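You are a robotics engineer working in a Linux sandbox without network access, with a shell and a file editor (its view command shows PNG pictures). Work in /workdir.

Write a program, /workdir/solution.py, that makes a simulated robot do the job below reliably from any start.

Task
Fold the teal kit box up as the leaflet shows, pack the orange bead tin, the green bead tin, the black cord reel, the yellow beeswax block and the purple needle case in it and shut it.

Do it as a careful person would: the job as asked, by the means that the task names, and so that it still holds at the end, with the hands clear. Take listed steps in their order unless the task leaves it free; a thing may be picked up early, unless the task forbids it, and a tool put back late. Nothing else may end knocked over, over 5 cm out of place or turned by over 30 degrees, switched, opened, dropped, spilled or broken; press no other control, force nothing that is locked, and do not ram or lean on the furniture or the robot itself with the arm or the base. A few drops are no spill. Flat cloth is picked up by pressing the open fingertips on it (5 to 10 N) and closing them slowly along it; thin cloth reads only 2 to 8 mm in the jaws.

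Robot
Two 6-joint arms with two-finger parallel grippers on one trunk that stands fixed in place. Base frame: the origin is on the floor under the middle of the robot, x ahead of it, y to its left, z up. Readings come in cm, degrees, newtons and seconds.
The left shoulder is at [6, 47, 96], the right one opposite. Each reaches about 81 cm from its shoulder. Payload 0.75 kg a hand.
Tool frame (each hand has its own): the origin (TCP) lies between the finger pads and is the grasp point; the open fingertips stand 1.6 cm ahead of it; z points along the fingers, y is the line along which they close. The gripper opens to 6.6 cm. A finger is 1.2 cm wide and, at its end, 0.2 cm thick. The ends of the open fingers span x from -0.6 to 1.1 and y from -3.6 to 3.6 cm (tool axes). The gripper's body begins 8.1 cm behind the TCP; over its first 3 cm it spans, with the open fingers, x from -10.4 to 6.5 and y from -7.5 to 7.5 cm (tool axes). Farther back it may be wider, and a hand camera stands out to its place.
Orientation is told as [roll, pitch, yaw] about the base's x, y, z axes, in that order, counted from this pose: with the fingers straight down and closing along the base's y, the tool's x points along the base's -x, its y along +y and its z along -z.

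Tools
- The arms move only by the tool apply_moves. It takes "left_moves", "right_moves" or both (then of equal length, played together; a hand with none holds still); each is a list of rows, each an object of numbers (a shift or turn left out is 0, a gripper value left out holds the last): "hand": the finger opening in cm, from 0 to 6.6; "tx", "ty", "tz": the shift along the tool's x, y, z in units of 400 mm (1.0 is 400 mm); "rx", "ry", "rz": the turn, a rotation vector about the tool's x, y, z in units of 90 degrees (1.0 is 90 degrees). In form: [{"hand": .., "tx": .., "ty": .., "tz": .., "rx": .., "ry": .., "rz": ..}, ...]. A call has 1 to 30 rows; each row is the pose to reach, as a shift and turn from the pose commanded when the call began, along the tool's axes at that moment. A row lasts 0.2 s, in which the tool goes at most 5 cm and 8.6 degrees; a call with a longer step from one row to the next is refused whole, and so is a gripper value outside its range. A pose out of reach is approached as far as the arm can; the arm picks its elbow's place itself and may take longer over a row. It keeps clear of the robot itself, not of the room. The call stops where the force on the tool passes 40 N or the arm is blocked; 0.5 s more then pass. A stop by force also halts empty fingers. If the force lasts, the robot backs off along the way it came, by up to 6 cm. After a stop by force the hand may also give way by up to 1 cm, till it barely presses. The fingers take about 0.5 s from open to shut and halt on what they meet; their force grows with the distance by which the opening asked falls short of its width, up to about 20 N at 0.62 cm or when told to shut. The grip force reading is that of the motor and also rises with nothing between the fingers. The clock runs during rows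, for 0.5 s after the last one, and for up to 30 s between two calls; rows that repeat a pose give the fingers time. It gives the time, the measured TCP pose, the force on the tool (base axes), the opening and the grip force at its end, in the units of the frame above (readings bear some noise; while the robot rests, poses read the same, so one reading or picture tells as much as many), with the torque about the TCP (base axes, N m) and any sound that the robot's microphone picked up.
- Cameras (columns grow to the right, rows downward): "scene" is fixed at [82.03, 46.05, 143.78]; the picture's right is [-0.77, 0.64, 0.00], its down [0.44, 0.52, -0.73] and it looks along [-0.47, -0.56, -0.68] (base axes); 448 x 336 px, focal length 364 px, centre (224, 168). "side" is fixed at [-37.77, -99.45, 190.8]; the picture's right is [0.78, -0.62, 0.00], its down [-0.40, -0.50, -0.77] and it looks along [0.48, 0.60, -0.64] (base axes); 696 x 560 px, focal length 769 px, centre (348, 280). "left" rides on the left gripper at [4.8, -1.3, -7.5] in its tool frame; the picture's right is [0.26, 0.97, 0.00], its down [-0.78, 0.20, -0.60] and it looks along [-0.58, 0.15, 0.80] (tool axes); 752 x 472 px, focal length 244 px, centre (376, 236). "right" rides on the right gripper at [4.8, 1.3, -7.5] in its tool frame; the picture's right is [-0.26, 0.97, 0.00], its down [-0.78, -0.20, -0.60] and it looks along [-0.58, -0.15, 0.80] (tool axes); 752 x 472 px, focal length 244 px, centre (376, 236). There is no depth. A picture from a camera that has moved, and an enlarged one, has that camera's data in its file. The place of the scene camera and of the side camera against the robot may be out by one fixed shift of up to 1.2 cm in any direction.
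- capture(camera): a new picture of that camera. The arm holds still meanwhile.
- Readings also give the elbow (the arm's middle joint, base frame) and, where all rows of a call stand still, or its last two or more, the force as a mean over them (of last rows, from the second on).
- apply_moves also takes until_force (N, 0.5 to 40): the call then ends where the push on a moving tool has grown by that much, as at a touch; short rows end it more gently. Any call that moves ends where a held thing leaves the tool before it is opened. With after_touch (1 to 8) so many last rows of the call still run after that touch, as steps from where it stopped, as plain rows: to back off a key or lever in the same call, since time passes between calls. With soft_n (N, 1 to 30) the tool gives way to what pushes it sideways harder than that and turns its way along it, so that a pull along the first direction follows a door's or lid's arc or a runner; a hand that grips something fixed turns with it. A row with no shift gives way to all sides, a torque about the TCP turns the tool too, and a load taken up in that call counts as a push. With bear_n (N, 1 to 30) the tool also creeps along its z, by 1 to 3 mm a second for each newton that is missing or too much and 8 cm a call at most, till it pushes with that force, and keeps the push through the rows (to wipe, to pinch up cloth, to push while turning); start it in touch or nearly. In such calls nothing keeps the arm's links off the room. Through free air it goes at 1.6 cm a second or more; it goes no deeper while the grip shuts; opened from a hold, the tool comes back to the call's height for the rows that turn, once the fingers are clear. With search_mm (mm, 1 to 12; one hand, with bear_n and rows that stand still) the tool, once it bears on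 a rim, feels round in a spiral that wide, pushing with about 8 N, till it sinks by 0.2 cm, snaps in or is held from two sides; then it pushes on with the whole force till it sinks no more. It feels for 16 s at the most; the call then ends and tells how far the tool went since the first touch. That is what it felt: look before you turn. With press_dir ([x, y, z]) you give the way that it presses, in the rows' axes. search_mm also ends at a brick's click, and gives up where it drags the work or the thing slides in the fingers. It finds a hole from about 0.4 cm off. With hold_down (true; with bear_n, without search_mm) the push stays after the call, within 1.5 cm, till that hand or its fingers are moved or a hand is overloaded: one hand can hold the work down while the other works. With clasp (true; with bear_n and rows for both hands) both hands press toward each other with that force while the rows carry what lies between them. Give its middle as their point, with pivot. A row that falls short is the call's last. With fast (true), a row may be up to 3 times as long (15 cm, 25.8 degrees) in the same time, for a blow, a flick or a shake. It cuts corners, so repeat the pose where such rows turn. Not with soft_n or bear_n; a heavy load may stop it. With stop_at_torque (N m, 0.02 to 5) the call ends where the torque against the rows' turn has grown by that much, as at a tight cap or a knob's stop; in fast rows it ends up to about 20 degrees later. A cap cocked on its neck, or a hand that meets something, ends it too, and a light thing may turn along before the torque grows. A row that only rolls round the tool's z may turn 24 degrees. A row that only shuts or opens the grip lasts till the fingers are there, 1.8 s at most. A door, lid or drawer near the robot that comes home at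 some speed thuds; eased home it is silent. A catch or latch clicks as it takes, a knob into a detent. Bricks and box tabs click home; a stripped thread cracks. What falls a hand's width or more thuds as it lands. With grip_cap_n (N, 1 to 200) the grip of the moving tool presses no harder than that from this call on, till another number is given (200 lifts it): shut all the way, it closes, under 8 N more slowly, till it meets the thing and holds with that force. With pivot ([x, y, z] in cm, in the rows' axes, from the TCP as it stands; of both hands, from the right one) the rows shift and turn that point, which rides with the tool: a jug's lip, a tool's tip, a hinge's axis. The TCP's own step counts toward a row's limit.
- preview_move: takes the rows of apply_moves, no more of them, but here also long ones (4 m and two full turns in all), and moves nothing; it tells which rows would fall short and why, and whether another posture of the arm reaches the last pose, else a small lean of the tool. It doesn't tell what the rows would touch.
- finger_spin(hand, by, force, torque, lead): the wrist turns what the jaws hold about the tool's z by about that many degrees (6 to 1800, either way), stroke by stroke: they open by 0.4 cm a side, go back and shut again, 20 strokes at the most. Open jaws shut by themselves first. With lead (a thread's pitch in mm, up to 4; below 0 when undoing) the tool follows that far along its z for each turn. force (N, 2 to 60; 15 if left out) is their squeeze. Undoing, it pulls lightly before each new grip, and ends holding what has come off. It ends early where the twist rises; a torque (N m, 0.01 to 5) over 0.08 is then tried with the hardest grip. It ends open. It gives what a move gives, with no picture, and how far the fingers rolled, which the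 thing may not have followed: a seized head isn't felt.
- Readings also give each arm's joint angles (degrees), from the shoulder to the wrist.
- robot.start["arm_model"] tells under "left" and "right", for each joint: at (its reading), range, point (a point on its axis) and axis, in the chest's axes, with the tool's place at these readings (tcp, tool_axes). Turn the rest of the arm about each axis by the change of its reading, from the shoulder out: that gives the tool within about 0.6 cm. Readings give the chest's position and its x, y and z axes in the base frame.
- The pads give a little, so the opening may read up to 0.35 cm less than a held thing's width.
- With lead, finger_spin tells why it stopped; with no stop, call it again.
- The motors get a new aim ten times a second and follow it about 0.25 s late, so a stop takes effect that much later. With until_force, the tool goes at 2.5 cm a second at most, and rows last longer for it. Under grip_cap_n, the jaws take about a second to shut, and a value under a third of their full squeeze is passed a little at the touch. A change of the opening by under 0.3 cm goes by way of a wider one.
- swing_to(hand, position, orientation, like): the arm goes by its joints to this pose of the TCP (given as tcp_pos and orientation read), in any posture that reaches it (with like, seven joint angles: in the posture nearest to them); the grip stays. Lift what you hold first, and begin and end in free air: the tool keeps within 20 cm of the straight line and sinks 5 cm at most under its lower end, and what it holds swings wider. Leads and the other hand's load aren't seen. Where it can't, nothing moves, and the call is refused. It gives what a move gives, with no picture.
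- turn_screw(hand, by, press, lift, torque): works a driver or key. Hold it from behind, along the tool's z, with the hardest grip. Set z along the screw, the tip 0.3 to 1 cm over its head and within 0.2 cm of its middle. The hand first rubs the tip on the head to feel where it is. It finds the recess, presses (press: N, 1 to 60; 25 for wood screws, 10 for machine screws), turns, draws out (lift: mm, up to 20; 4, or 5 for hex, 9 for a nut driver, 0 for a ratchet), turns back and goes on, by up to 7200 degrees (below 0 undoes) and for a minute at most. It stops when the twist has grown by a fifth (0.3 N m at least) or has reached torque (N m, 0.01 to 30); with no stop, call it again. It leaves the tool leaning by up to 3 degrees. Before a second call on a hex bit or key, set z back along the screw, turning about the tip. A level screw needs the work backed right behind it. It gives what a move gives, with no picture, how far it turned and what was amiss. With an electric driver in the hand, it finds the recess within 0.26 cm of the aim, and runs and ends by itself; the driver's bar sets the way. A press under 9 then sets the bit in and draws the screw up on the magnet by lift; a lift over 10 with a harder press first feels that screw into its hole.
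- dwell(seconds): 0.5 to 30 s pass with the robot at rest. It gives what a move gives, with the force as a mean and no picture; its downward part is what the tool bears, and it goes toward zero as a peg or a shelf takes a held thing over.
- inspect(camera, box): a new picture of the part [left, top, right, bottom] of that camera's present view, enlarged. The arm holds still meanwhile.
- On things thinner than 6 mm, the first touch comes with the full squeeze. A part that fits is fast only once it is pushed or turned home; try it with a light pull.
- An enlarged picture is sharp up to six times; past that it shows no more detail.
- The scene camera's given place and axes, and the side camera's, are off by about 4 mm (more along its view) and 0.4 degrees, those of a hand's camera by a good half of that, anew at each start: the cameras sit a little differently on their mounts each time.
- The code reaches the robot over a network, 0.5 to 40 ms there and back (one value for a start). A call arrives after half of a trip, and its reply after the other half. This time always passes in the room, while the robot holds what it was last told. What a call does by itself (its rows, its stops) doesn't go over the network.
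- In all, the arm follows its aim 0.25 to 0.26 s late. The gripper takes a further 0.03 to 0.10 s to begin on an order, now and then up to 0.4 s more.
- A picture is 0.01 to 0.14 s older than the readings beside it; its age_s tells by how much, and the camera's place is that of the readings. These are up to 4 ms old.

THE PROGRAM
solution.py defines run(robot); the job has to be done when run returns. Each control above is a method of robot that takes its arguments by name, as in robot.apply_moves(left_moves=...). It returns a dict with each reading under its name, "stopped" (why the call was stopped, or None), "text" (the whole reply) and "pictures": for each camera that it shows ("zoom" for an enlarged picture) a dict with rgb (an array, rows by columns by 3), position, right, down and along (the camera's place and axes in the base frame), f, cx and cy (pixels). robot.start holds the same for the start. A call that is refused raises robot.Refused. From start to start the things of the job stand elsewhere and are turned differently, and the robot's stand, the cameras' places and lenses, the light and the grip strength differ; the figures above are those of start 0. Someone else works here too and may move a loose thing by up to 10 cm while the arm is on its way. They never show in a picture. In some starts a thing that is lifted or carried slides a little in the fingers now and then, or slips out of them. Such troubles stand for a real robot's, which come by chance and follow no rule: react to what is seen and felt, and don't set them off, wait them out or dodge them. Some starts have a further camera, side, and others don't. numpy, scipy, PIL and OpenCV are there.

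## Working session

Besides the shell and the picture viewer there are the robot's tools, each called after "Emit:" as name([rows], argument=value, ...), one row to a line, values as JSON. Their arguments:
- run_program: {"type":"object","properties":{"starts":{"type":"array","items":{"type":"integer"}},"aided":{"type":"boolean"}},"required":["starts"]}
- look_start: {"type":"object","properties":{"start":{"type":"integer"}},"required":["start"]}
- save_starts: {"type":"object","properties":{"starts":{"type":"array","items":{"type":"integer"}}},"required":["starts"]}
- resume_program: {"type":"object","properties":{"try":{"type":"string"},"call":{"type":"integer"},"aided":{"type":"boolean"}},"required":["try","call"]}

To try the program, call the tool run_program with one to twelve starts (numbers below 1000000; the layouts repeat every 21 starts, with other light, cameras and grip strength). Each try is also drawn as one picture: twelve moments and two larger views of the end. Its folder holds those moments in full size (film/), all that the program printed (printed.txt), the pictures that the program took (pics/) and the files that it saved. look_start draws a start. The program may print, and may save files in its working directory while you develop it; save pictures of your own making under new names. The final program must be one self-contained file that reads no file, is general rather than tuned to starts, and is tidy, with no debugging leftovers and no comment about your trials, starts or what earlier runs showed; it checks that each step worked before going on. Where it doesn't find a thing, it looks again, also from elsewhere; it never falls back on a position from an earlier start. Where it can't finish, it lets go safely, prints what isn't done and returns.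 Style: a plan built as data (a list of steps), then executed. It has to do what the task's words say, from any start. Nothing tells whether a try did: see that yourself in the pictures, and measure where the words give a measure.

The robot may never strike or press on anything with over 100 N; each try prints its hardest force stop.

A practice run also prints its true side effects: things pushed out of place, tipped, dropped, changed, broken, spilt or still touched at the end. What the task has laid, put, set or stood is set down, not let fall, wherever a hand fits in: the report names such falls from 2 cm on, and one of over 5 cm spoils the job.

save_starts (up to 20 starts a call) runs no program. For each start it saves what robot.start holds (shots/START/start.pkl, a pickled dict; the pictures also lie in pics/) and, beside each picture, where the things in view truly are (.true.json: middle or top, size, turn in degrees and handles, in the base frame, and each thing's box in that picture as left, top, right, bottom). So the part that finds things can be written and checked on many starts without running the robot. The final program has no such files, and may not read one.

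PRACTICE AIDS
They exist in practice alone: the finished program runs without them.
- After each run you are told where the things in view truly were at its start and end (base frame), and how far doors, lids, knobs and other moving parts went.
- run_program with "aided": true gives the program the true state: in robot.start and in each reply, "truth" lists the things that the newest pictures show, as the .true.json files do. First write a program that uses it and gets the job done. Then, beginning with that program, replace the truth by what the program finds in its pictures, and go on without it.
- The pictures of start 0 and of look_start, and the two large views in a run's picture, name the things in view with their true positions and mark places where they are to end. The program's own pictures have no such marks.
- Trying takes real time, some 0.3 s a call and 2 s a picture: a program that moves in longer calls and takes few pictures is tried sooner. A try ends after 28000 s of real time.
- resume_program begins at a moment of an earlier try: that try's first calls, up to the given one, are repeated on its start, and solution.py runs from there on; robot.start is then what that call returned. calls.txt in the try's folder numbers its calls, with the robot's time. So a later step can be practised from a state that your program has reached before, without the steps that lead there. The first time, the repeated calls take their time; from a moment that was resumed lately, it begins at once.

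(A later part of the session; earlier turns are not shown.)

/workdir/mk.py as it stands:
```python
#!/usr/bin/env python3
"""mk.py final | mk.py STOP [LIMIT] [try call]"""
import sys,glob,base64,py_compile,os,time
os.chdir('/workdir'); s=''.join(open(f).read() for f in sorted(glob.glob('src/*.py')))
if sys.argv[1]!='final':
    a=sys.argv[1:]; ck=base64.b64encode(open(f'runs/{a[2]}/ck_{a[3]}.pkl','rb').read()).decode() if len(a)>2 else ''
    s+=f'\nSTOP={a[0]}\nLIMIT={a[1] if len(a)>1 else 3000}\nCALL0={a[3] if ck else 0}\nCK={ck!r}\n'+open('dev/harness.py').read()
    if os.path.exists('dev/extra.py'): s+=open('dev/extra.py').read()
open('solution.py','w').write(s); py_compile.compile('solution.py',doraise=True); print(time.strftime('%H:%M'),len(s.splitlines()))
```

```bash
cd /workdir && cat src/e_job.py
```

```text
# ---------------------------------------------------------------- where the box can stand

GRID = np.mgrid[28:59:2, -2:47:2, -180:180:10]
PLACES = GRID.reshape(3, -1).T.astype(float)
PARKS = {'left': Way(np.array([28.0, 48, 108]), FINGERS_DOWN, ZERO),
         'right': Way(np.array([30.0, -46, 108]), FINGERS_DOWN, ZERO)}


def grid_links():
    """Pairs of neighbouring places, and how far the card moves between them."""
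    cells, links = np.indices(GRID.shape[1:]).reshape(3, -1).T, []
    for step in np.mgrid[-1:2, -1:2, -1:2].reshape(3, -1).T[14:]:
        ends = cells + step
        ends[:, 2] %= GRID.shape[3]
        keep = np.flatnonzero(np.all((ends >= 0) & (ends < GRID.shape[1:]), 1))
        links.append((keep, np.ravel_multi_index(ends[keep].T, GRID.shape[1:]), np.full(len(keep), norm(step * [2, 2, 2.5]))))
    return [np.concatenate(part) for part in zip(*links)]


LINKS = grid_links()


def handles(box):
    """Ways to take hold of the box at the origin: pinching a raised side, or pressing on a flat one."""
    ways = []
    for name, sign in (('left side', -1), ('right side', 1)):
        for flip in (1, -1):
            if box[name] > 60:
                ways.append(Way(on_table((8.65 * sign, 1), 2.9), aim_tool(-UP, X * flip), grip=0))
            elif box[name] < 17:
                ways.append(Way(on_table((10.8 * sign, 0), CARD), aim_tool(-UP, Y * flip), grip=WIDE))
    return ways or [Way(on_table(ZERO, CARD), aim_tool(-UP, Y * flip), grip=WIDE) for flip in (1, -1)]


def fingertips(ways):
    """The low places where the fingers will be."""
    tips = np.array([way.tcp + way.rot @ (TIPS + Y * side * (way.grip or 0) / 2 * 1.4) for way in ways for side in (1, -1)])
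    return tips[tips[:, 2] < TABLE + 3] if len(tips) else np.zeros((0, 3))


# ---------------------------------------------------------------- the job

class Job:
    """What is known about the box, the things and the room, and the moves that all tasks share."""

    def __init__(self, robot):
        self.robot, self.room = robot, Room()
        self.left, self.right = self.arms = Arm(robot, 'left'), Arm(robot, 'right')
        self.box, self.things, self.views, self.parked, self.maps = None, {}, [], set(), {}
        self.active = self.left

    def note(self, *values):
        pass

    # ------------------------------------------------------------ getting about

    def travel(self, arm, way, alone=True):
        """Goes by the joints to a waypoint in free air, over the lowest arch that clears everything."""
        other = self.arms[arm is self.left]
        if alone and other.side not in self.parked:
            self.travel(other, PARKS[other.side], alone=False)
            self.parked.add(other.side)
        self.parked.discard(arm.side)
        self.active = arm
        first, last, routes = arm.joints, inverse(arm.side, way.tcp, way.rot)[0], []
        for before, after in ((0, 0), (0, 7), (7, 0), (7, 7), (0, 16), (16, 0), (16, 16), (28, 28)):
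            corners = [first, first - np.radians(before) * np.eye(6)[1], last - np.radians(after) * np.eye(6)[1], last]
            poses = [forward(arm.side, q)[:2] for q in densify(corners, 0.16)]
            room = self.room.clearance(arm.side, *map(np.array, zip(*poses)), self.box)
            spare = min(0, room.min() - min(2, room[0], room[-1]) + 0.3)
            routes.append((spare, [corners[i] for i, lift in ((1, before), (2, after)) if lift]))
            if spare == 0:
                break
        for q in max(routes, key=lambda route: route[0])[1]:
            arm.swing(Way(*forward(arm.side, q)[:2], ZERO))
        arm.swing(way._replace(grip=None, force=ZERO))

    def let_go(self):
        """Opens both hands where they are and lifts them clear."""
        for arm in self.arms:
            for _ in range(2):
                try:
                    if arm.side not in self.parked:
                        arm.rise(min(max(12, arm.way.point[2] - TABLE + 3), 25))
                    break
                except Trouble:
                    continue

    # ------------------------------------------------------------ looking

    def shoot(self, arm, points=None):
        if arm.width < WIDE - 0.2:
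            arm.move(arm.way.opened(WIDE), hold=1)
        if points is None:
            return View(self.robot.capture(camera=arm.side)['pictures'][arm.side], arm)
        return View(self.robot.inspect(camera=arm.side, box=zoom_box(arm, points))['pictures']['zoom'], arm)

    def visit(self, lookouts, score):
        """Goes to the best lookout that the arm finds a way to."""
        for _ in range(4):
            best = score.argmax()
            try:
                self.travel(lookouts.arm, lookouts.way(best))
                return best
            except Trouble:
                score = score - 9 * (norm(lookouts.joints - lookouts.joints[best], axis=1) < 0.5)
        raise Trouble(f'the {lookouts.arm.side} hand gets to no place to look from')

    def scan(self, arm, area, views, count):
        """Adds pictures until each point of an area has been seen twice from nearby, or for `count` times."""
        spots = area[np.linspace(0, len(area) - 1, 9).astype(int)]
        lookouts = Lookouts(arm, self.room, self.box, spots, (32, 42), (0, 22))
        sees = lookouts.sees(area) & (norm(area - lookouts.eyes[:, None], axis=2) < 48)
        for _ in range(count):
            seen = sum((np.isfinite(view.colours(area[None])[0, :, 0]) & (norm(area - view.eye, axis=1) < 48)
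                        for view in views), np.zeros(len(area)))
            gain = sees @ np.clip(2 - seen, 0, 2) ** 2 / len(area)
            if gain.max() < 0.04:
                break
            self.visit(lookouts, gain - 0.02 * lookouts.effort)
            views.append(self.shoot(arm))

    @staticmethod
    def match_blank(guesses, view):
        """The best fit of the flat blank to one picture whose camera may be well off."""
        fits = []
        for guess in guesses:
            box = refine(guess, [view], guess.state, FLAT_DOUBT, (2.5, 1.6, 0.8, 0.4, 0.2, 0.15), wobble=LOOSE_CAMERA)[0]
            found, due = agreement(box, [view])
            fits.append((found.sum() - 0.4 * due.sum(), found.sum() / max(due.sum(), 60), box, view.match(box, 0.15)))
            view.wobble = np.zeros(6)
            view.pose_camera()
        return max(fits, key=lambda fit: fit[0])[1:]

    def find_blank(self):
        """Finds the flat blank, from high above the table."""
        area = grid_points((22, -10), (11, 15), 4, 0).reshape(-1, 3)
        lookouts = Lookouts(self.left, self.room, None, [on_table((43, y)) for y in (6, 16, 26)], (48,), (0, 15, 25))
        score = lookouts.sees(area).mean(1) - 0.1 * lookouts.effort
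        for _ in range(5):
            used = self.visit(lookouts, score)
            view, scene = self.shoot(self.left), View(self.robot.capture(camera='scene')['pictures']['scene'])
            guesses = search(Box([42, 18] + [0] * (STATE - 2)), [view, scene], 20)
            share, box, match = self.match_blank([fine for guess in guesses for fine in search(guess, [view], 4, 0)], view)
            if share > 0.65:
                return box, match
            score -= 0.5 * (norm(lookouts.joints - lookouts.joints[used], axis=1) < 1)
        raise Trouble("the flat box isn't to be seen")

    def calibrate(self):
        """Learns the arms' zero errors and the cameras' seats from varied pictures of the blank."""
        self.box, first = self.find_blank()
        matches, points = [first], self.box.points(EDGES[::12])
        spots = [self.box.at(x, y) for x, y in ((0, 5), (-9, -6), (9, -6), (-8, 17), (8, 17))]
        for arm, distances, slants in ((self.left, (22, 30), (0, 20, 35)), (self.right, (24, 32, 42), (0, 20, 35, 50))):
            lookouts = Lookouts(arm, self.room, self.box, spots, distances, slants)
            worth = lookouts.sees(points).mean(1) / norm(lookouts.eyes - points.mean(0), axis=1)
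            novelty, chosen = np.full(len(worth), 2.0), []
            for _ in range(7):
                chosen.append((worth * novelty).argmax())
                novelty = np.minimum(novelty, norm((lookouts.joints - lookouts.joints[chosen[-1]]) * [2, 2, 2, 1.3, 1.6, 0.6], axis=1))
            for i in sorted(chosen, key=lambda i: -lookouts.joints[i, 5] * np.sign(arm.joints[5])):
                self.visit(lookouts, -norm(lookouts.joints - lookouts.joints[i], axis=1))
                view = self.shoot(arm)
                share, _, match = self.match_blank(search(self.box, [view], 8, 10), view)
                matches += [match] * int(share > 0.6)
            if sum(match.view.arm is arm for match in matches) < 3:
                raise Trouble(f"the {arm.side} hand's camera doesn't make out the box")
        for scale in (3, 1, 0.3, 0.08):
            self.box = adjust(self.box, matches, self.box.state, FLAT_DOUBT, scale, arms=self.arms)[0]
        for arm in self.arms:
            arm.take_stock()
        self.views = [match.view for match in matches]

    def survey(self):
        """Calibrates, maps the table and finds the five things."""
        self.calibrate()
        self.scan(self.right, grid_points((25, -26), (11, 11), 4, 0).reshape(-1, 3), self.views, 4)
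        self.scan(self.left, grid_points((28, 18), (12, 10), 4, 0).reshape(-1, 3), self.views, 2)
        self.room.chart(self.views, self.box)
        self.spot(THINGS, self.views)
        for thing in THINGS:
            if thing not in self.things:
                self.seek(thing)
        self.rightmost = min(place[1] for place in self.things.values())

    def spot(self, things, views):
        """Notes where these things show in the pictures, and tells whether all of them did."""
        top = TopView(views, MAP_POINTS + UP * 1.9, self.room.bare(self.box))
        allowed = (self.room.to_clutter > 1.5) & (MAP_POINTS[..., 0] > 20) & (MAP_POINTS[..., 1] > -32)
        spots = {thing: spot_thing(thing, top, allowed) for thing in things}
        for thing, spot in spots.items():
            if spot is not None:
                like = top.like(thing) * (norm(top.points[..., :2] - spot, axis=2) < thing.radius + 0.3)
                offsets = (top.points[..., :2] - spot) @ [1, 1j]
                self.things[thing] = np.array([*spot, np.degrees(np.angle(np.sum(like * offsets ** 2))) / 2])
        return all(spot is not None for spot in spots.values())

    def seek(self, thing):
        """Looks for a thing round where it was last seen, then all over the table."""
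        middles = [self.things[thing][:2]] * (thing in self.things) + [(42, -10), (42, 12), (42, 32)]
        for middle in middles:
            views = []
            area = grid_points(np.subtract(middle, 16), (9, 9), 4, 0).reshape(-1, 3)
            self.scan(self.left if middle[1] > 5 else self.right, area[(area[:, 0] > 22) & (area[:, 0] < 66)], views, 3)
            if views and self.spot([thing], views):
                return
        raise Trouble(f"the {thing.name} isn't to be found")

    def look(self, expected=None, arm=None):
        """Fits the model to new pictures; the creases that were worked on may be far from what is expected."""
        expected, arm = expected or {}, arm or self.left
        prior = self.box.folded(expected)
        doubt = np.array([3, 3, 10] + [40 if name in expected else 2.5 for name in NAMES[1:]], float)
        worked = CARRIED[EDGE_PANEL][:, [NAMES.index(name) for name in expected]].any(1)
        outline, focus = prior.points(EDGES[::10]), prior.points(EDGES[worked | ~worked.any()][::4])
        lookouts = Lookouts(arm, self.room, prior, [outline.mean(0), (outline.mean(0) + focus.mean(0)) / 2], (30, 37), (0, 17, 32))
        score = (lookouts.sees(outline).mean(1) + lookouts.sees(focus).mean(1) - 0.07 * lookouts.effort
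                 - 0.006 * norm(lookouts.eyes - focus.mean(0), axis=1) - 0.5 * lookouts.sights[:, 2])
        self.views = []
        for count in range(5):
            used = self.visit(lookouts, score)
            score -= 0.6 * (lookouts.sights @ lookouts.sights[used] > cos(26))
            self.views = self.views[-2:] + [self.shoot(arm, outline if count < 2 else None)]
            fits = [fit_box(prior, self.views, doubt)]
            if fits[0][2] < 0.8:
                starts = [prior] + [self.box] * (count > 0)
                fits += [fit_box(guess, self.views, doubt if count < 2 else np.maximum(doubt, 6))
                         for start in starts for guess in search(start, self.views, 12, 30, 1)]
            box, spread, share = max(fits, key=lambda fit: merit(fit[0], self.views))
            self.note('look', count, share, spread[[SLOT[name] for name in expected]])
            if share > 0.8 - 0.07 * count and all(spread[SLOT[name]] < 1.2 + 2 * count for name in expected if name in SEEN_WELL):
                self.box = box
                return
        raise Trouble("the box can't be made out")

    # ------------------------------------------------------------ moving the box

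    def loose_things(self):
        return [thing for thing in self.things if not self.inside(thing)]

    def inside(self, thing):
        x, y, _ = (on_table(self.things[thing]) - self.box.origin) @ self.box.axes
        return abs(x) < 7.3 and -4.4 < y < 4.8

    def in_the_way(self, points, places, margin):
        """For each loose thing, at which places of the box some of its low points would touch it."""
        points, axes = points[points[:, 2] < TABLE + 3], turn(places[:, 2:] * UP)
        return {thing: distance_to(np.einsum('ni,nij->nj', on_table(self.things[thing]) - places * [1, 1, 0], axes), points)
                < thing.radius + margin for thing in self.loose_things()}

    def fitness(self, task, box, places):
        """The leeway that a task has at each place of the box, for each of its choices."""
        box = box.moved(ZERO)
        return np.array([np.min([self.room.leeway_at(side, ways, places) for side, ways in task.course(box, choice).items()]
                                + [np.full(len(places), 9.0)], 0) for choice in task.choices])

    def workspace(self, task):
        """The card and the fingertips' places in a task, for the box at the origin."""
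        box = self.box.moved(ZERO)
        return np.concatenate([box.points(FACES), fingertips(task.course(box, task.choices[0]).get('left', []))])

    def ready(self, task):
        return self.fitness(task, self.box, self.box.place[None]).max() > 0.3

    def choose_route(self, tasks):
        """The first stretch, in one hold, of the cheapest way to a place that suits the next tasks."""
        box, count = self.box, len(PLACES)
        gap = self.room.gap_at(box, PLACES)
        toll = (1 + 25 * np.clip(1.5 - gap, 0, 9) + 3 * sum(self.in_the_way(box.moved(ZERO).points(FACES), PLACES, 1.2).values())
                + 9 * np.clip(self.rightmost + 4 - PLACES[:, 1], 0, 9))
        holds, links, starts = handles(box), [], []
        here = norm(wrap(PLACES - box.place) * [1, 1, 0.25], axis=1)
        for k, hold in enumerate(holds):
            held = self.room.leeway_at('left', [hold, hold.shifted(UP * 6)], np.vstack([PLACES, box.place])) > 0.6
            first, last, length = (part[held[LINKS[0]] & held[LINKS[1]]] for part in LINKS)
            links.append((first + k * count, last + k * count, length * (toll[first] + toll[last]) / 4))
            links += [(np.arange(count) + k * count, np.arange(count) + j * count, np.full(count, 45.0)) for j in range(k)]
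            if held[-1]:
                starts.append(k * count + np.where(held[:-1], here, 999).argmin())
        if not starts:
            raise Trouble('the box is out of reach')
        first, last, cost = (np.concatenate(part) for part in zip(*links))
        graph = sparse.csr_matrix((cost, (first, last)), shape=(count * len(holds),) * 2)
        costs, sources, _ = csgraph.dijkstra(graph, False, starts, return_predecessors=True, min_only=True)
        worth, still = np.zeros(count), np.ones(count, bool)
        for i, task in enumerate(tasks[:7]):
            if task not in self.maps:
                self.maps[task] = np.minimum(self.fitness(task, box, PLACES).max(0), self.room.gap_at(box, PLACES) + 0.5)
            still &= self.maps[task] > (1.2 if i else 0.8)
            worth += still * (22 + 3 * np.minimum(self.maps[task], 3)) * bool(task.course(box, 1))
            box = box.folded(task.outcome)
        worth += (14 * np.minimum(self.maps[tasks[0]], 3) - 1e4 * (self.maps[tasks[0]] <= 0.8) - 3 * toll
                  - 35 * sum(self.in_the_way(self.workspace(tasks[0]), PLACES, 2).values()))
        totals = costs - np.tile(worth, len(holds))
        nodes = [totals.argmin()]
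        if totals[nodes[0]] > 5e3:
            raise Trouble(f'there is no room to work on the {tasks[0].name}')
        while sources[nodes[0]] >= 0:
            nodes.insert(0, sources[nodes[0]])
        self.note('route', PLACES[nodes[-1] % count], self.maps[tasks[0]][nodes[-1] % count], costs[nodes[-1]], len({node // count for node in nodes}))
        k = nodes[0] // count
        stretch = nodes[:next((i for i, node in enumerate(nodes) if node // count != k), None)]
        return holds[k], PLACES[np.array(stretch) % count]

    def slide(self, hold, places):
        """Slides the box through places."""
        arm, first = self.left, hold.placed(self.box.place)
        path = [hold.placed(place) for place in places[min(1, len(places) - 1):]]
        self.travel(arm, first.shifted(UP * 7))
        if hold.grip:
            arm.move(first.shifted(UP * 1.2))
            arm.move(first, step=0.5)
            arm.bear(first, press=7, hold=2)
            arm.bear(*path, press=7, hold=3)
        else:
            arm.move(first.shifted(UP * 4).opened(3.5), first.opened(3.5), hold=1)
            arm.move(first, hold=2)
            if arm.width < 0.08:
                return arm.rise(9)
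            arm.move(*[way.shifted(UP * 0.15) for way in [first] + path], angle=7)
            arm.move(path[-1], hold=1)
            arm.move(path[-1].opened(3), hold=1)
        arm.rise(9)
        packed = [thing for thing in self.things if self.inside(thing)]
        before, self.box = self.box, self.box.moved(places[-1])
        for thing in packed:
            self.things[thing][:2] = self.box.at(*(on_table(self.things[thing]) - before.origin) @ before.axes)[:2]

    def clear_away(self, points, places):
        """Puts aside the things that these points of the box would touch at these places."""
        swept = np.concatenate([points @ turn(UP * place[2]).T + place * [1, 1, 0] for place in [self.box.place, *places]])
        blocking = [thing for thing, touched in self.in_the_way(points, places, 0.8).items() if touched.any()]
        for thing in blocking:
            spots = self.free_spots(thing, swept)
            spots[:, 3] += 0.3 * spots[:, 1] + 0.1 * norm(spots[:, :2] - self.things[thing][:2], axis=1)
            self.note('aside', thing.name)
            self.transfer(thing, spots, 0)
        return bool(blocking)

    def make_ready(self, tasks):
        """Brings the box to a place where the first task can be done, and tells how to do it there."""
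        for _ in range(7):
            if self.ready(tasks[0]):
                if self.clear_away(self.workspace(tasks[0]), self.box.place[None]):
                    self.look()
                if self.ready(tasks[0]):
                    return tasks[0].choices[self.fitness(tasks[0], self.box, self.box.place[None]).argmax()]
            hold, places = self.choose_route(tasks)
            if self.clear_away(self.box.moved(ZERO).points(FACES), places[min(2, len(places) - 1):]):
                self.look()
            self.slide(hold, places)
            self.look()
        raise Trouble(f"the box doesn't get to a place for the {tasks[0].name}")

    # ------------------------------------------------------------ moving the things

    def free_spots(self, thing, taken):
        """Places on the table for a thing, as rows of x, y, direction and cost."""
        spots = grid_points((29, self.rightmost), (13, 14), 2.5, 0).reshape(-1, 3)
        others = np.array([on_table(place) for other, place in self.things.items() if other is not thing])
        room = np.minimum.reduce([distance_to(spots, taken) - 1, distance_to(spots, others) - 1.5,
                                  lookup(self.room.to_clutter, spots)]) - thing.radius
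        return np.array([(x, y, angle, -min(spare, 4)) for (x, y, _), spare in zip(spots, room) if spare > 1.5
                         for angle in range(0, 360, 45)]).reshape(-1, 4)

    def grasps(self, thing, arm):
        """Ways to grasp the thing where it lies, for the thing at the origin, each with its cost."""
        place = self.things[thing]
        others = [(on_table(spot), other.radius * 0.9) for other, spot in self.things.items() if other is not thing]
        card, options = self.box.points(FACES), []
        low_card = card[card[:, 2] < TABLE + 6]
        for closing in range(0, 360, 15 if thing.length == thing.width else 90):
            across = thing.width if closing % 180 else thing.length
            opening = min(WIDE, across + 2)
            tips = on_table(place) + np.outer([1, -1], level(place[2] + closing)) * (opening / 2 + 0.4)
            room = min(distance_to(tips, low_card).min() - 0.5, *[norm(tips - at, axis=1).min() - radius for at, radius in others])
            for lean in (0, -12, 12, -24, 24, -35, 35):
                way = Way(on_table(ZERO, 0.55 + 0.6 * abs(sin(lean))), turn(level(closing) * lean) @ aim_tool(-UP, level(closing)), grip=opening)
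                spare = self.room.leeway_at(arm.side, [way, way.shifted(UP * 7)], place[None])[0]
                if spare > 0.4:
                    options.append((abs(lean) / 8 + 4 * (across > thing.width) - min(spare, 2.5) - 3 * min(room, 1.5), closing, way))
        return options

    def choose_transfer(self, thing, targets, floor):
        """The arm, the grasp and the target for the cheapest way of moving a thing to one of the targets."""
        options, place = [], self.things[thing]
        for arm in self.arms:
            grasps = sorted(self.grasps(thing, arm), key=lambda option: option[0])
            for cost, closing, way in grasps[:None if floor else 12]:
                places = targets[:, :3] - UP * (closing + 90 if thing.length == thing.width else 0)
                spare = self.room.leeway_at(arm.side, [way, way.shifted(UP * 6)], places)
                costs = cost + targets[:, 3] - np.minimum(spare, 2.5) + abs(wrap(places[:, 2] - place[2])) / 120
                if not (floor and closing % 180 == 0 and thing.length != thing.width):
                    options += [(costs[i] + (arm is self.right), arm, way, places[i]) for i in np.argsort(costs) if spare[i] > 0.4][:6]
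        for _, arm, way, target in sorted(options, key=lambda option: option[0])[:150]:
            for height in (3.0, 5.3)[bool(floor):]:
                ends = [way.shifted(UP * height).placed(spot) for spot in (place, target)]
                path = between(*ends, 3, 20)
                room = self.room.clearance(arm.side, np.array([w.tcp for w in path]), np.array([w.rot for w in path]), self.box, 0)
                if room.min() > -0.1:
                    return arm, way, target, height
        return None

    def transfer(self, thing, targets, floor):
        """Moves a thing to the best of some targets; False if no hand can get it to any of them."""
        for _ in range(4):
            choice = self.choose_transfer(thing, targets, floor) if len(targets) else None
            if not choice:
                return False
            arm, way, target, height = choice
            before = self.things[thing]
            self.travel(arm, way.placed(before).shifted(UP * 7))
            seen = measure_thing(thing, self.shoot(arm), before[:2], self.room.bare(self.box))
            self.note('measured', arm.side, before, seen, target)
            if seen is None:
                self.seek(thing)
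                continue
            seen[2] = before[2] + wrap(seen[2] - before[2], 90) * (thing.length != thing.width)
            self.things[thing] = seen
            if norm(seen[:2] - before[:2]) < 1.5 and abs(seen[2] - before[2]) < 20:
                break
        self.carry(arm, thing, way.placed(self.things[thing]), way.placed(target).shifted(UP * floor), height - floor)
        self.things[thing] = target.copy()
        return True

    def carry(self, arm, thing, pick, put, height):
        """Picks a thing up, carries it low and sets it down."""
        arm.settle(pick.shifted(UP * 2.6), within=0.15)
        arm.move(pick, step=1, hold=1)
        arm.move(pick.opened(0), hold=3, grip_cap_n=12)
        width, above = arm.width, put.shifted(UP * height).opened(0)
        for way in (None, pick._replace(point=np.append(pick.point[:2], above.point[2]), grip=0), above):
            if way:
                arm.move(way, step=2.2)
            self.note('carry', arm.width)
            if not thing.width - 0.5 < arm.width < thing.length + 0.3:
                raise Trouble(f"the {thing.name} isn't in the hand")
        arm.settle(above, within=0.15)
        arm.move(put.opened(0), step=1, hold=2)
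        arm.move(put.opened(width + 0.9), hold=2, grip_cap_n=200)
        arm.move(put.shifted(UP * 6).opened(None))
        arm.rise(10)

    # ------------------------------------------------------------ carrying out the plan

    def attempt(self, tasks):
        """One go at the first of the tasks, and a look at what came of it."""
        task = tasks[0]
        try:
            choice = self.make_ready(tasks)
            expected = task.attempt(self, choice) or {}
        except Trouble as trouble:
            print(f'{task.name}: {trouble}')
            self.let_go()
            expected = {}
        self.look({name: expected.get(name, self.box[name]) for name in task.outcome})
        if isinstance(task, Pack) and not self.spot([task.thing], self.views):
            self.seek(task.thing)

    def carry_out(self, tasks, later):
        """Works on a step's tasks, the handiest first, until all are done."""
        tries = {task: task.tries for task in tasks}
        while pending := [task for task in tasks if not task.done(self)]:
            pending.sort(key=lambda task: (tries[task] == task.tries, not self.ready(task)))
            if not tries[pending[0]]:
                raise Trouble(f"the {pending[0].name} doesn't stay as it should")
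            tries[pending[0]] -= 1
            self.attempt(pending + later)


FLAT_DOUBT = np.array([20, 20, 30] + [0.01] * (STATE - 3))
LOOSE_CAMERA = np.array([2, 2, 2, 0.06, 0.06, 0.06])
SEEN_WELL = [name for name in NAMES if name not in ('wall top', 'inner wall', 'flap')]


def run(robot):
    job, plan = Job(robot), make_plan()
    try:
        job.survey()
        while plan:
            job.carry_out(plan[0][1], [task for _, tasks in plan[1:] for task in tasks])
            plan.pop(0)
    except Trouble as trouble:
        print(f'Stopped, because {trouble}. Not done: ' + '; '.join(text for text, _ in plan) + '.')
        job.let_go()
```

```bash
cd /workdir && cat dev/harness.py; ls dev; ls runs | tail -5; nproc
```

```text
# ---- development harness
import time as _time, pickle as _pickle, base64 as _b64, traceback as _tb, zlib as _zlib
SHORT=dict(zip(NAMES[1:],'FW WT IW BW LID FL LS LF LB LW RS RF RB RW'.split()))
def _f(v):
    if isinstance(v,np.ndarray): return str(np.round(v,2).tolist()).replace(' ','')
    return '%.2f'%v if isinstance(v,(float,np.floating)) else str(v)
class Spy:
    def __init__(s,r): s.r,s.start,s.Refused,s.n,s.T,s.t,s.pics=r,r.start,r.Refused,CALL0,{},r.start.get('time',0),0; s.eat(r.start)
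    def eat(s,rep):
        s.t=rep.get('time',s.t)
        for t in rep.get('truth',[]): s.T[t['name'].replace('teal kit box ','').replace('lid wing','wing').replace('lid flap','flap')]=t
    def __getattr__(s,name):
        def f(**k):
            s.n+=1; rep=getattr(s.r,name)(**k); s.eat(rep)
            if rep.get('stopped'): LOG.append('  STOP '+rep['stopped'][:130])
            if rep.get('heard'): LOG.append('  heard '+str(rep['heard']))
            return rep
        return f
LOG=[]
def _true(spy,names=None):
    T=spy.T
    if 'teal kit box' not in T: return ''
    b=T['teal kit box']; return ' '.join('%s%.0f'%(v,T[k]['now']) for k,v in SHORT.items() if k in T and (k in names if names else abs(T[k]['now'])>1))+' @%.1f,%.1f,%.0f t%.0f'%(*b['centre'][:2],b['yaw'],b['tilt'])
def _note(s,*v):
    a=s.active; names=list(getattr(s,'cur',Task).outcome)
    if names and names[0] in('wall top','front wall'): names=['front wall','wall top','inner wall']
    if names and names[0] in('back wall',): names=['back wall','lid','flap']
    LOG.append('  %d %s w%.2f g%.0f F%.0f | %s'%(s.robot.n,' '.join(map(_f,v)),a.width,a.squeeze,a.reply[a.side+'_contact_force'][2],_true(s.robot,names or ['x'])))
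    open('log.txt','w').write('\n'.join(LOG))
Job.note=_note
def _state(job,plan):
    return dict(err=[a.errors for a in job.arms],box=job.box.state,things={t.name:p for t,p in job.things.items()},parked=job.parked,rightmost=job.rightmost,
        clutter=_zlib.compress(np.packbits(job.room.to_clutter==0).tobytes()),edge=job.room.far_edge[0].astype(np.float16),table=job.room.table.astype(np.float16),step=len(plan),mount=[a.mount for a in job.arms],sent=[tuple(a.sent) for a in job.arms])
def _restore(job,plan,c):
    for a,e,m,sent in zip(job.arms,c['err'],c['mount'],c['sent']): a.errors=e; a.mount=m; a.take_stock(); a.sent=Way(*sent)
    job.box=Box(c['box']); job.things={t:c['things'][t.name] for t in THINGS}; job.parked=c['parked']; job.rightmost=c['rightmost']
    m=np.unpackbits(np.frombuffer(_zlib.decompress(c['clutter']),np.uint8))[:MAP_SHAPE[0]*MAP_SHAPE[1]].reshape(MAP_SHAPE)>0
    job.room.to_clutter=ndimage.distance_transform_edt(~m)*MAP_CELL; job.room.far_edge=np.tile(c['edge'].astype(float),(MAP_SHAPE[0],1)); job.room.table=c['table'].astype(float)
    del plan[:len(plan)-c['step']]
_attempt=Job.attempt
def _att(job,tasks):
    job.cur=tasks[0]; LOG.append('# %s call %d t=%.0f'%(tasks[0].name,job.robot.n,job.robot.t))
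    open('ck_%d.pkl'%job.robot.n,'wb').write(_pickle.dumps(_state(job,job.plan)))
    try: _attempt(job,tasks)
    finally:
        LOG.append('= est '+' '.join('%s%.0f'%(v,job.box[k]) for k,v in SHORT.items() if abs(job.box[k])>1)+' @%.1f,%.1f,%.0f'%tuple(job.box.place)); LOG.append('= tru '+_true(job.robot))
        SUM.append(SHORT.get(tasks[0].name,tasks[0].name.split()[0])+('%.0f'%job.box[tasks[0].name] if tasks[0].name in SHORT else '+' if tasks[0].done(job) else '-')); job.note('end')
    if _time.time()-T0>LIMIT: raise Trouble('dev time limit')
Job.attempt=_att
SUM=[]; T0=_time.time()
def print(*a): LOG.append('! '+' '.join(map(str,a))[:300]); SUM.append('!')
def run(robot):
    import builtins
    if CK:
        c=_pickle.loads(_b64.b64decode(CK)); robot.start['pictures']={s:dict(position=ZERO,right=X,down=Y,along=UP) for s in SHOULDER}
    job,plan=Job(Spy(robot)),make_plan(); job.plan=plan
    try:
        if CK: _restore(job,plan,c)
        else:
            job.survey(); T=job.robot.T
            LOG.append('survey '+_f(job.box.place)+' '+_true(job.robot)+' '+' '.join(_f(p[:2]-T[t.name]['centre'][:2]) for t,p in job.things.items() if t.name in T))
            cv2.imwrite('map.png',(np.exp(TopView(job.views,MAP_POINTS,job.room.bare(job.box)).light)*120*(1+0*MAP_POINTS[...,0])+100*(job.room.to_clutter==0))[::-1,::-1])
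        while plan and len(make_plan())-len(plan)<STOP:
            job.carry_out(plan[0][1],[t for _,ts in plan[1:] for t in ts]); plan.pop(0)
        open('ck_%d.pkl'%job.robot.n,'wb').write(_pickle.dumps(_state(job,plan)))
    except Trouble as e: LOG.append('TROUBLE %s'%e); SUM.append('TROUBLE %s'%str(e)[:80]); job.let_go()
    except Exception: LOG.append(_tb.format_exc()); SUM.append('CRASH '+_tb.format_exc()[-200:])
    open('log.txt','w').write('\n'.join(LOG))
    builtins.print(*SUM,'| calls',job.robot.n,'t %.0f real %.0f cpu %.0f'%(job.robot.t,_time.time()-T0,_time.process_time()))
e1.py
e10.py
e11.py
e12.py
e13.py
e14.py
e15.py
e16.py
e17.py
e18.py
e19.py
e2.py
e20.py
e21.py
e22.py
e23.py
e24.py
e25.py
e26.py
e27.py
e28.py
e29.py
e3.py
e30.py
e31.py
e32.py
e33.py
e34.py
e35.py
e36.py
e37.py
e38.py
e39.py
e4.py
e40.py
e41.py
e42.py
e43.py
e44.py
e45.py
e46.py
e47.py
e48.py
e49.py
e5.py
e50.py
e51.py
e52.py
e6.py
e7.py
e8.py
e9.py
feas.py
feas2.py
fit1.py
fit2.py
fit3.py
fit4.py
fit5.py
fit6.py
grid.py
harness.py
kin.py
lib0.py
lidlog.py
maps.py
mont.py
mot0.py
mot1.py
p2.py
prim.py
rect.py
show.py
t1.py
t2.py
t3.py
t4.py
t5.py
tv.py
x1.py
077_start13
077_start18
077_start4
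077_start7
077_start8
2
```

View /workdir/start0/pics/000_side.png

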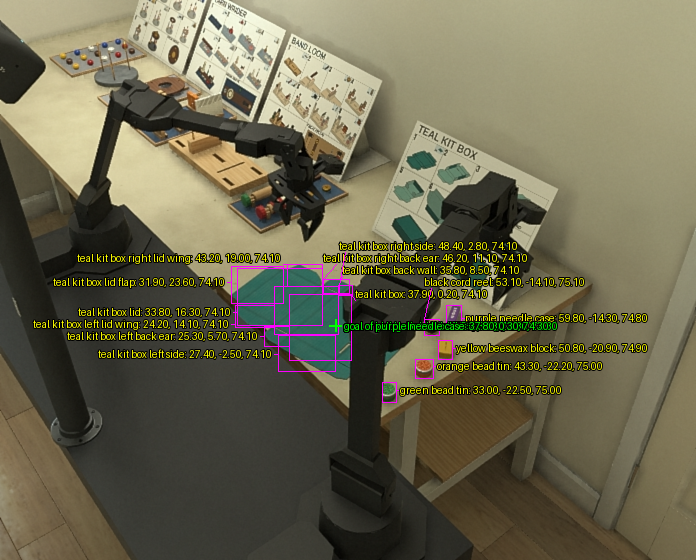

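```bash
cd /workdir && ls dev/extra.py 2>/dev/null; ./mk.py 1 900
```

```text
00:38 1883
```

Emit:
run_program(starts=[9,0], aided=true)

```text
start 9: the program ran to its end; ended at 105 s after 86 calls; force stops 0; side effects: none; picture: runs/078_start9/film.png
truly, at the start (base frame, cm): teal kit box middle [37.9, 7.4, 74.1], turned -82.0 degrees; orange bead tin middle [39.0, -19.6, 75.0], turned 92.0 degrees; teal kit box inside top [38.1, 7.4, 74.3], turned -82.0 degrees; green bead tin middle [28.4, -14.0, 75.0], turned 93.0 degrees; black cord reel middle [47.0, -20.6, 75.1], turned -157.0 degrees; yellow beeswax block middle [52.5, -11.2, 74.9], turned -32.0 degrees; purple needle case middle [38.1, -11.8, 74.8], turned -72.0 degrees; teal kit box front wall middle [29.4, 6.2, 74.1], turned to -0.0 degrees (shut 90.0, open 0.0); teal kit box wall top middle [27.0, 5.8, 74.1], turned to -0.0 degrees (shut 90.0, open 0.0); teal kit box right side middle [39.4, -3.4, 74.1], turned to 0.0 degrees (shut 90.0, open 0.0); teal kit box inner wall middle [24.5, 5.5, 74.1], turned to 0.0 degrees (shut 90.0, open 0.0); teal kit box right front ear middle [30.7, -4.5, 74.1], turned to -0.0 degrees (shut 90.0, open 0.0); teal kit box back wall middle [46.4, 8.5, 74.1], turned to -0.0 degrees (shut 90.0, open 0.0); teal kit box left side middle [36.4, 18.1, 74.1], turned to 0.0 degrees (shut 90.0, open 0.0); teal kit box left front ear middle [27.7, 16.8, 74.1], turned to -0.0 degrees (shut 90.0, open 0.0); teal kit box right back ear middle [47.8, -2.2, 74.1], turned to 0.0 degrees (shut 90.0, open 0.0)
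truly, at the end (base frame, cm): teal kit box middle [38.3, 5.9, 74.2], turned -82.0 degrees; orange bead tin middle [39.0, -19.6, 75.0], turned 92.0 degrees; teal kit box inside top [38.4, 5.9, 74.3], turned -82.0 degrees; green bead tin middle [28.4, -14.0, 75.0], turned 93.0 degrees; black cord reel middle [47.0, -20.6, 75.1], turned -157.0 degrees; yellow beeswax block middle [52.5, -11.2, 74.9], turned -32.0 degrees; purple needle case middle [38.1, -11.8, 74.8], turned -72.0 degrees; teal kit box left front ear middle [28.0, 15.1, 75.0], turned to 0.0 degrees (shut 90.0, open 0.0); teal kit box front wall middle [29.8, 4.7, 74.2], turned to 0.2 degrees (shut 90.0, open 0.0); teal kit box wall top middle [27.3, 4.3, 74.2], turned to -0.0 degrees (shut 90.0, open 0.0); teal kit box inner wall middle [24.9, 3.9, 74.2], turned to -0.0 degrees (shut 90.0, open 0.0); teal kit box left side middle [36.7, 16.4, 75.0], turned to 23.2 degrees (shut 90.0, open 0.0); teal kit box right front ear middle [31.2, -6.1, 74.2], turned to 0.1 degrees (shut 90.0, open 0.0); teal kit box right side middle [39.9, -4.8, 74.2], turned to 0.0 degrees (shut 90.0, open 0.0); teal kit box left back ear middle [45.1, 17.7, 75.0], turned to 0.1 degrees (shut 90.0, open 0.0); teal kit box back wall middle [46.7, 7.2, 74.2], turned to -0.0 degrees (shut 90.0, open 0.0)
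truly, parts that move: teal kit box front wall turns from 90 (shut) to 0 (open) degrees: -0 at the start, -0 to 0.2 on the way, 0.2 at the end; teal kit box wall top turns from 90 (shut) to 0 (open) degrees: -0 at the start, -0 to -0 on the way, -0 at the end; teal kit box right side turns from 90 (shut) to 0 (open) degrees: 0 at the start, 0 to 0 on the way, 0 at the end; teal kit box inner wall turns from 90 (shut) to 0 (open) degrees: 0 at the start, 0 to 0 on the way, -0 at the end; teal kit box right front ear turns from 90 (shut) to 0 (open) degrees: -0 at the start, -0 to 0.1 on the way, 0.1 at the end; teal kit box back wall turns from 90 (shut) to 0 (open) degrees: -0 at the start, -0 to 0.2 on the way, -0 at the end; teal kit box left side turns from 90 (shut) to 0 (open) degrees: 0 at the start, 0 to 53.5 on the way, 23.2 at the end; teal kit box left front ear turns from 90 (shut) to 0 (open) degrees: -0 at the start, -0 to -0 on the way, 0 at the end
[ WARN:0@43.837] global loadsave.cpp:1063 imwrite_ Unsupported depth image for selected encoder is fallbacked to CV_8U.
LS24 ! LS24 ! LS23 ! LS23 ! LS23 ! LS24 ! LS23 ! LS23 TROUBLE the left side doesn't stay as it should | calls 86 t 104 real 92 cpu 8

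start 0: the program ran to its end; ended at 253 s after 162 calls; force stops 0; side effects: none; picture: runs/078_start0/film.png
truly, at the start (base frame, cm): teal kit box middle [37.9, 0.2, 74.1], turned 14.0 degrees; orange bead tin middle [43.3, -22.2, 75.0], turned -88.0 degrees; teal kit box inside top [37.8, 0.3, 74.3], turned 14.0 degrees; green bead tin middle [33.0, -22.5, 75.0], turned 96.0 degrees; black cord reel middle [53.1, -14.1, 75.1], turned 121.0 degrees; yellow beeswax block middle [50.8, -20.9, 74.9], turned -136.0 degrees; purple needle case middle [59.8, -14.3, 74.8], turned 33.0 degrees; teal kit box back wall middle [35.8, 8.5, 74.1], turned to -0.0 degrees (shut 90.0, open 0.0); teal kit box lid middle [33.8, 16.3, 74.1], turned to -0.0 degrees (shut 90.0, open 0.0); teal kit box left back ear middle [25.3, 5.7, 74.1], turned to 0.0 degrees (shut 90.0, open 0.0); teal kit box left lid wing middle [24.2, 14.1, 74.1], turned to 0.0 degrees (shut 90.0, open 0.0); teal kit box right back ear middle [46.2, 11.1, 74.1], turned to 0.0 degrees (shut 90.0, open 0.0); teal kit box left side middle [27.4, -2.5, 74.1], turned to 0.0 degrees (shut 90.0, open 0.0); teal kit box right lid wing middle [43.2, 19.0, 74.1], turned to 0.0 degrees (shut 90.0, open 0.0); teal kit box right side middle [48.4, 2.8, 74.1], turned to 0.0 degrees (shut 90.0, open 0.0); teal kit box lid flap middle [31.9, 23.6, 74.1], turned to 0.0 degrees (shut 90.0, open 0.0)
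truly, at the end (base frame, cm): teal kit box middle [44.8, 19.9, 74.2], turned 55.0 degrees; orange bead tin middle [43.3, -22.2, 75.0], turned -88.0 degrees; teal kit box inside top [44.7, 20.0, 74.3], turned 55.0 degrees; green bead tin middle [33.0, -22.5, 75.0], turned 96.0 degrees; black cord reel middle [53.1, -14.1, 75.1], turned 121.0 degrees; yellow beeswax block middle [50.8, -20.9, 74.9], turned -136.0 degrees; purple needle case middle [59.8, -14.3, 74.8], turned 33.0 degrees; teal kit box left back ear middle [32.7, 17.4, 76.3], turned to -1.9 degrees (shut 90.0, open 0.0); teal kit box back wall middle [37.7, 24.8, 74.2], turned to 0.0 degrees (shut 90.0, open 0.0); teal kit box left side middle [39.7, 12.6, 76.3], turned to 83.0 degrees (shut 90.0, open 0.0); teal kit box lid middle [31.1, 29.4, 74.2], turned to -0.0 degrees (shut 90.0, open 0.0); teal kit box left lid wing middle [25.3, 21.5, 74.2], turned to 0.2 degrees (shut 90.0, open 0.0); teal kit box right back ear middle [43.9, 33.7, 74.2], turned to 0.3 degrees (shut 90.0, open 0.0); teal kit box right lid wing middle [36.4, 37.6, 74.2], turned to 0.1 degrees (shut 90.0, open 0.0); teal kit box lid flap middle [24.8, 33.7, 74.1], turned to 0.0 degrees (shut 90.0, open 0.0); teal kit box right side middle [50.9, 28.9, 74.2], turned to 0.3 degrees (shut 90.0, open 0.0)
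truly, parts that move: teal kit box back wall turns from 90 (shut) to 0 (open) degrees: -0 at the start, -0.1 to 0.2 on the way, 0 at the end; teal kit box lid turns from 90 (shut) to 0 (open) degrees: -0 at the start, -0.1 to 0.1 on the way, -0 at the end; teal kit box left back ear turns from 90 (shut) to 0 (open) degrees: 0 at the start, -16 to 0.5 on the way, -1.9 at the end; teal kit box left lid wing turns from 90 (shut) to 0 (open) degrees: 0 at the start, 0 to 0.2 on the way, 0.2 at the end; teal kit box right back ear turns from 90 (shut) to 0 (open) degrees: 0 at the start, 0 to 0.3 on the way, 0.3 at the end; teal kit box left side turns from 90 (shut) to 0 (open) degrees: 0 at the start, 0 to 141.9 on the way, 83 at the end; teal kit box right lid wing turns from 90 (shut) to 0 (open) degrees: 0 at the start, 0 to 0.1 on the way, 0.1 at the end; teal kit box right side turns from 90 (shut) to 0 (open) degrees: 0 at the start, 0 to 0.3 on the way, 0.3 at the end
[ WARN:0@39.894] global loadsave.cpp:1063 imwrite_ Unsupported depth image for selected encoder is fallbacked to CV_8U.
LS13 LS31 LS69 LS77 LS82 LS83 LS83 LS84 TROUBLE the left side doesn't stay as it should | calls 162 t 253 real 226 cpu 11
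```

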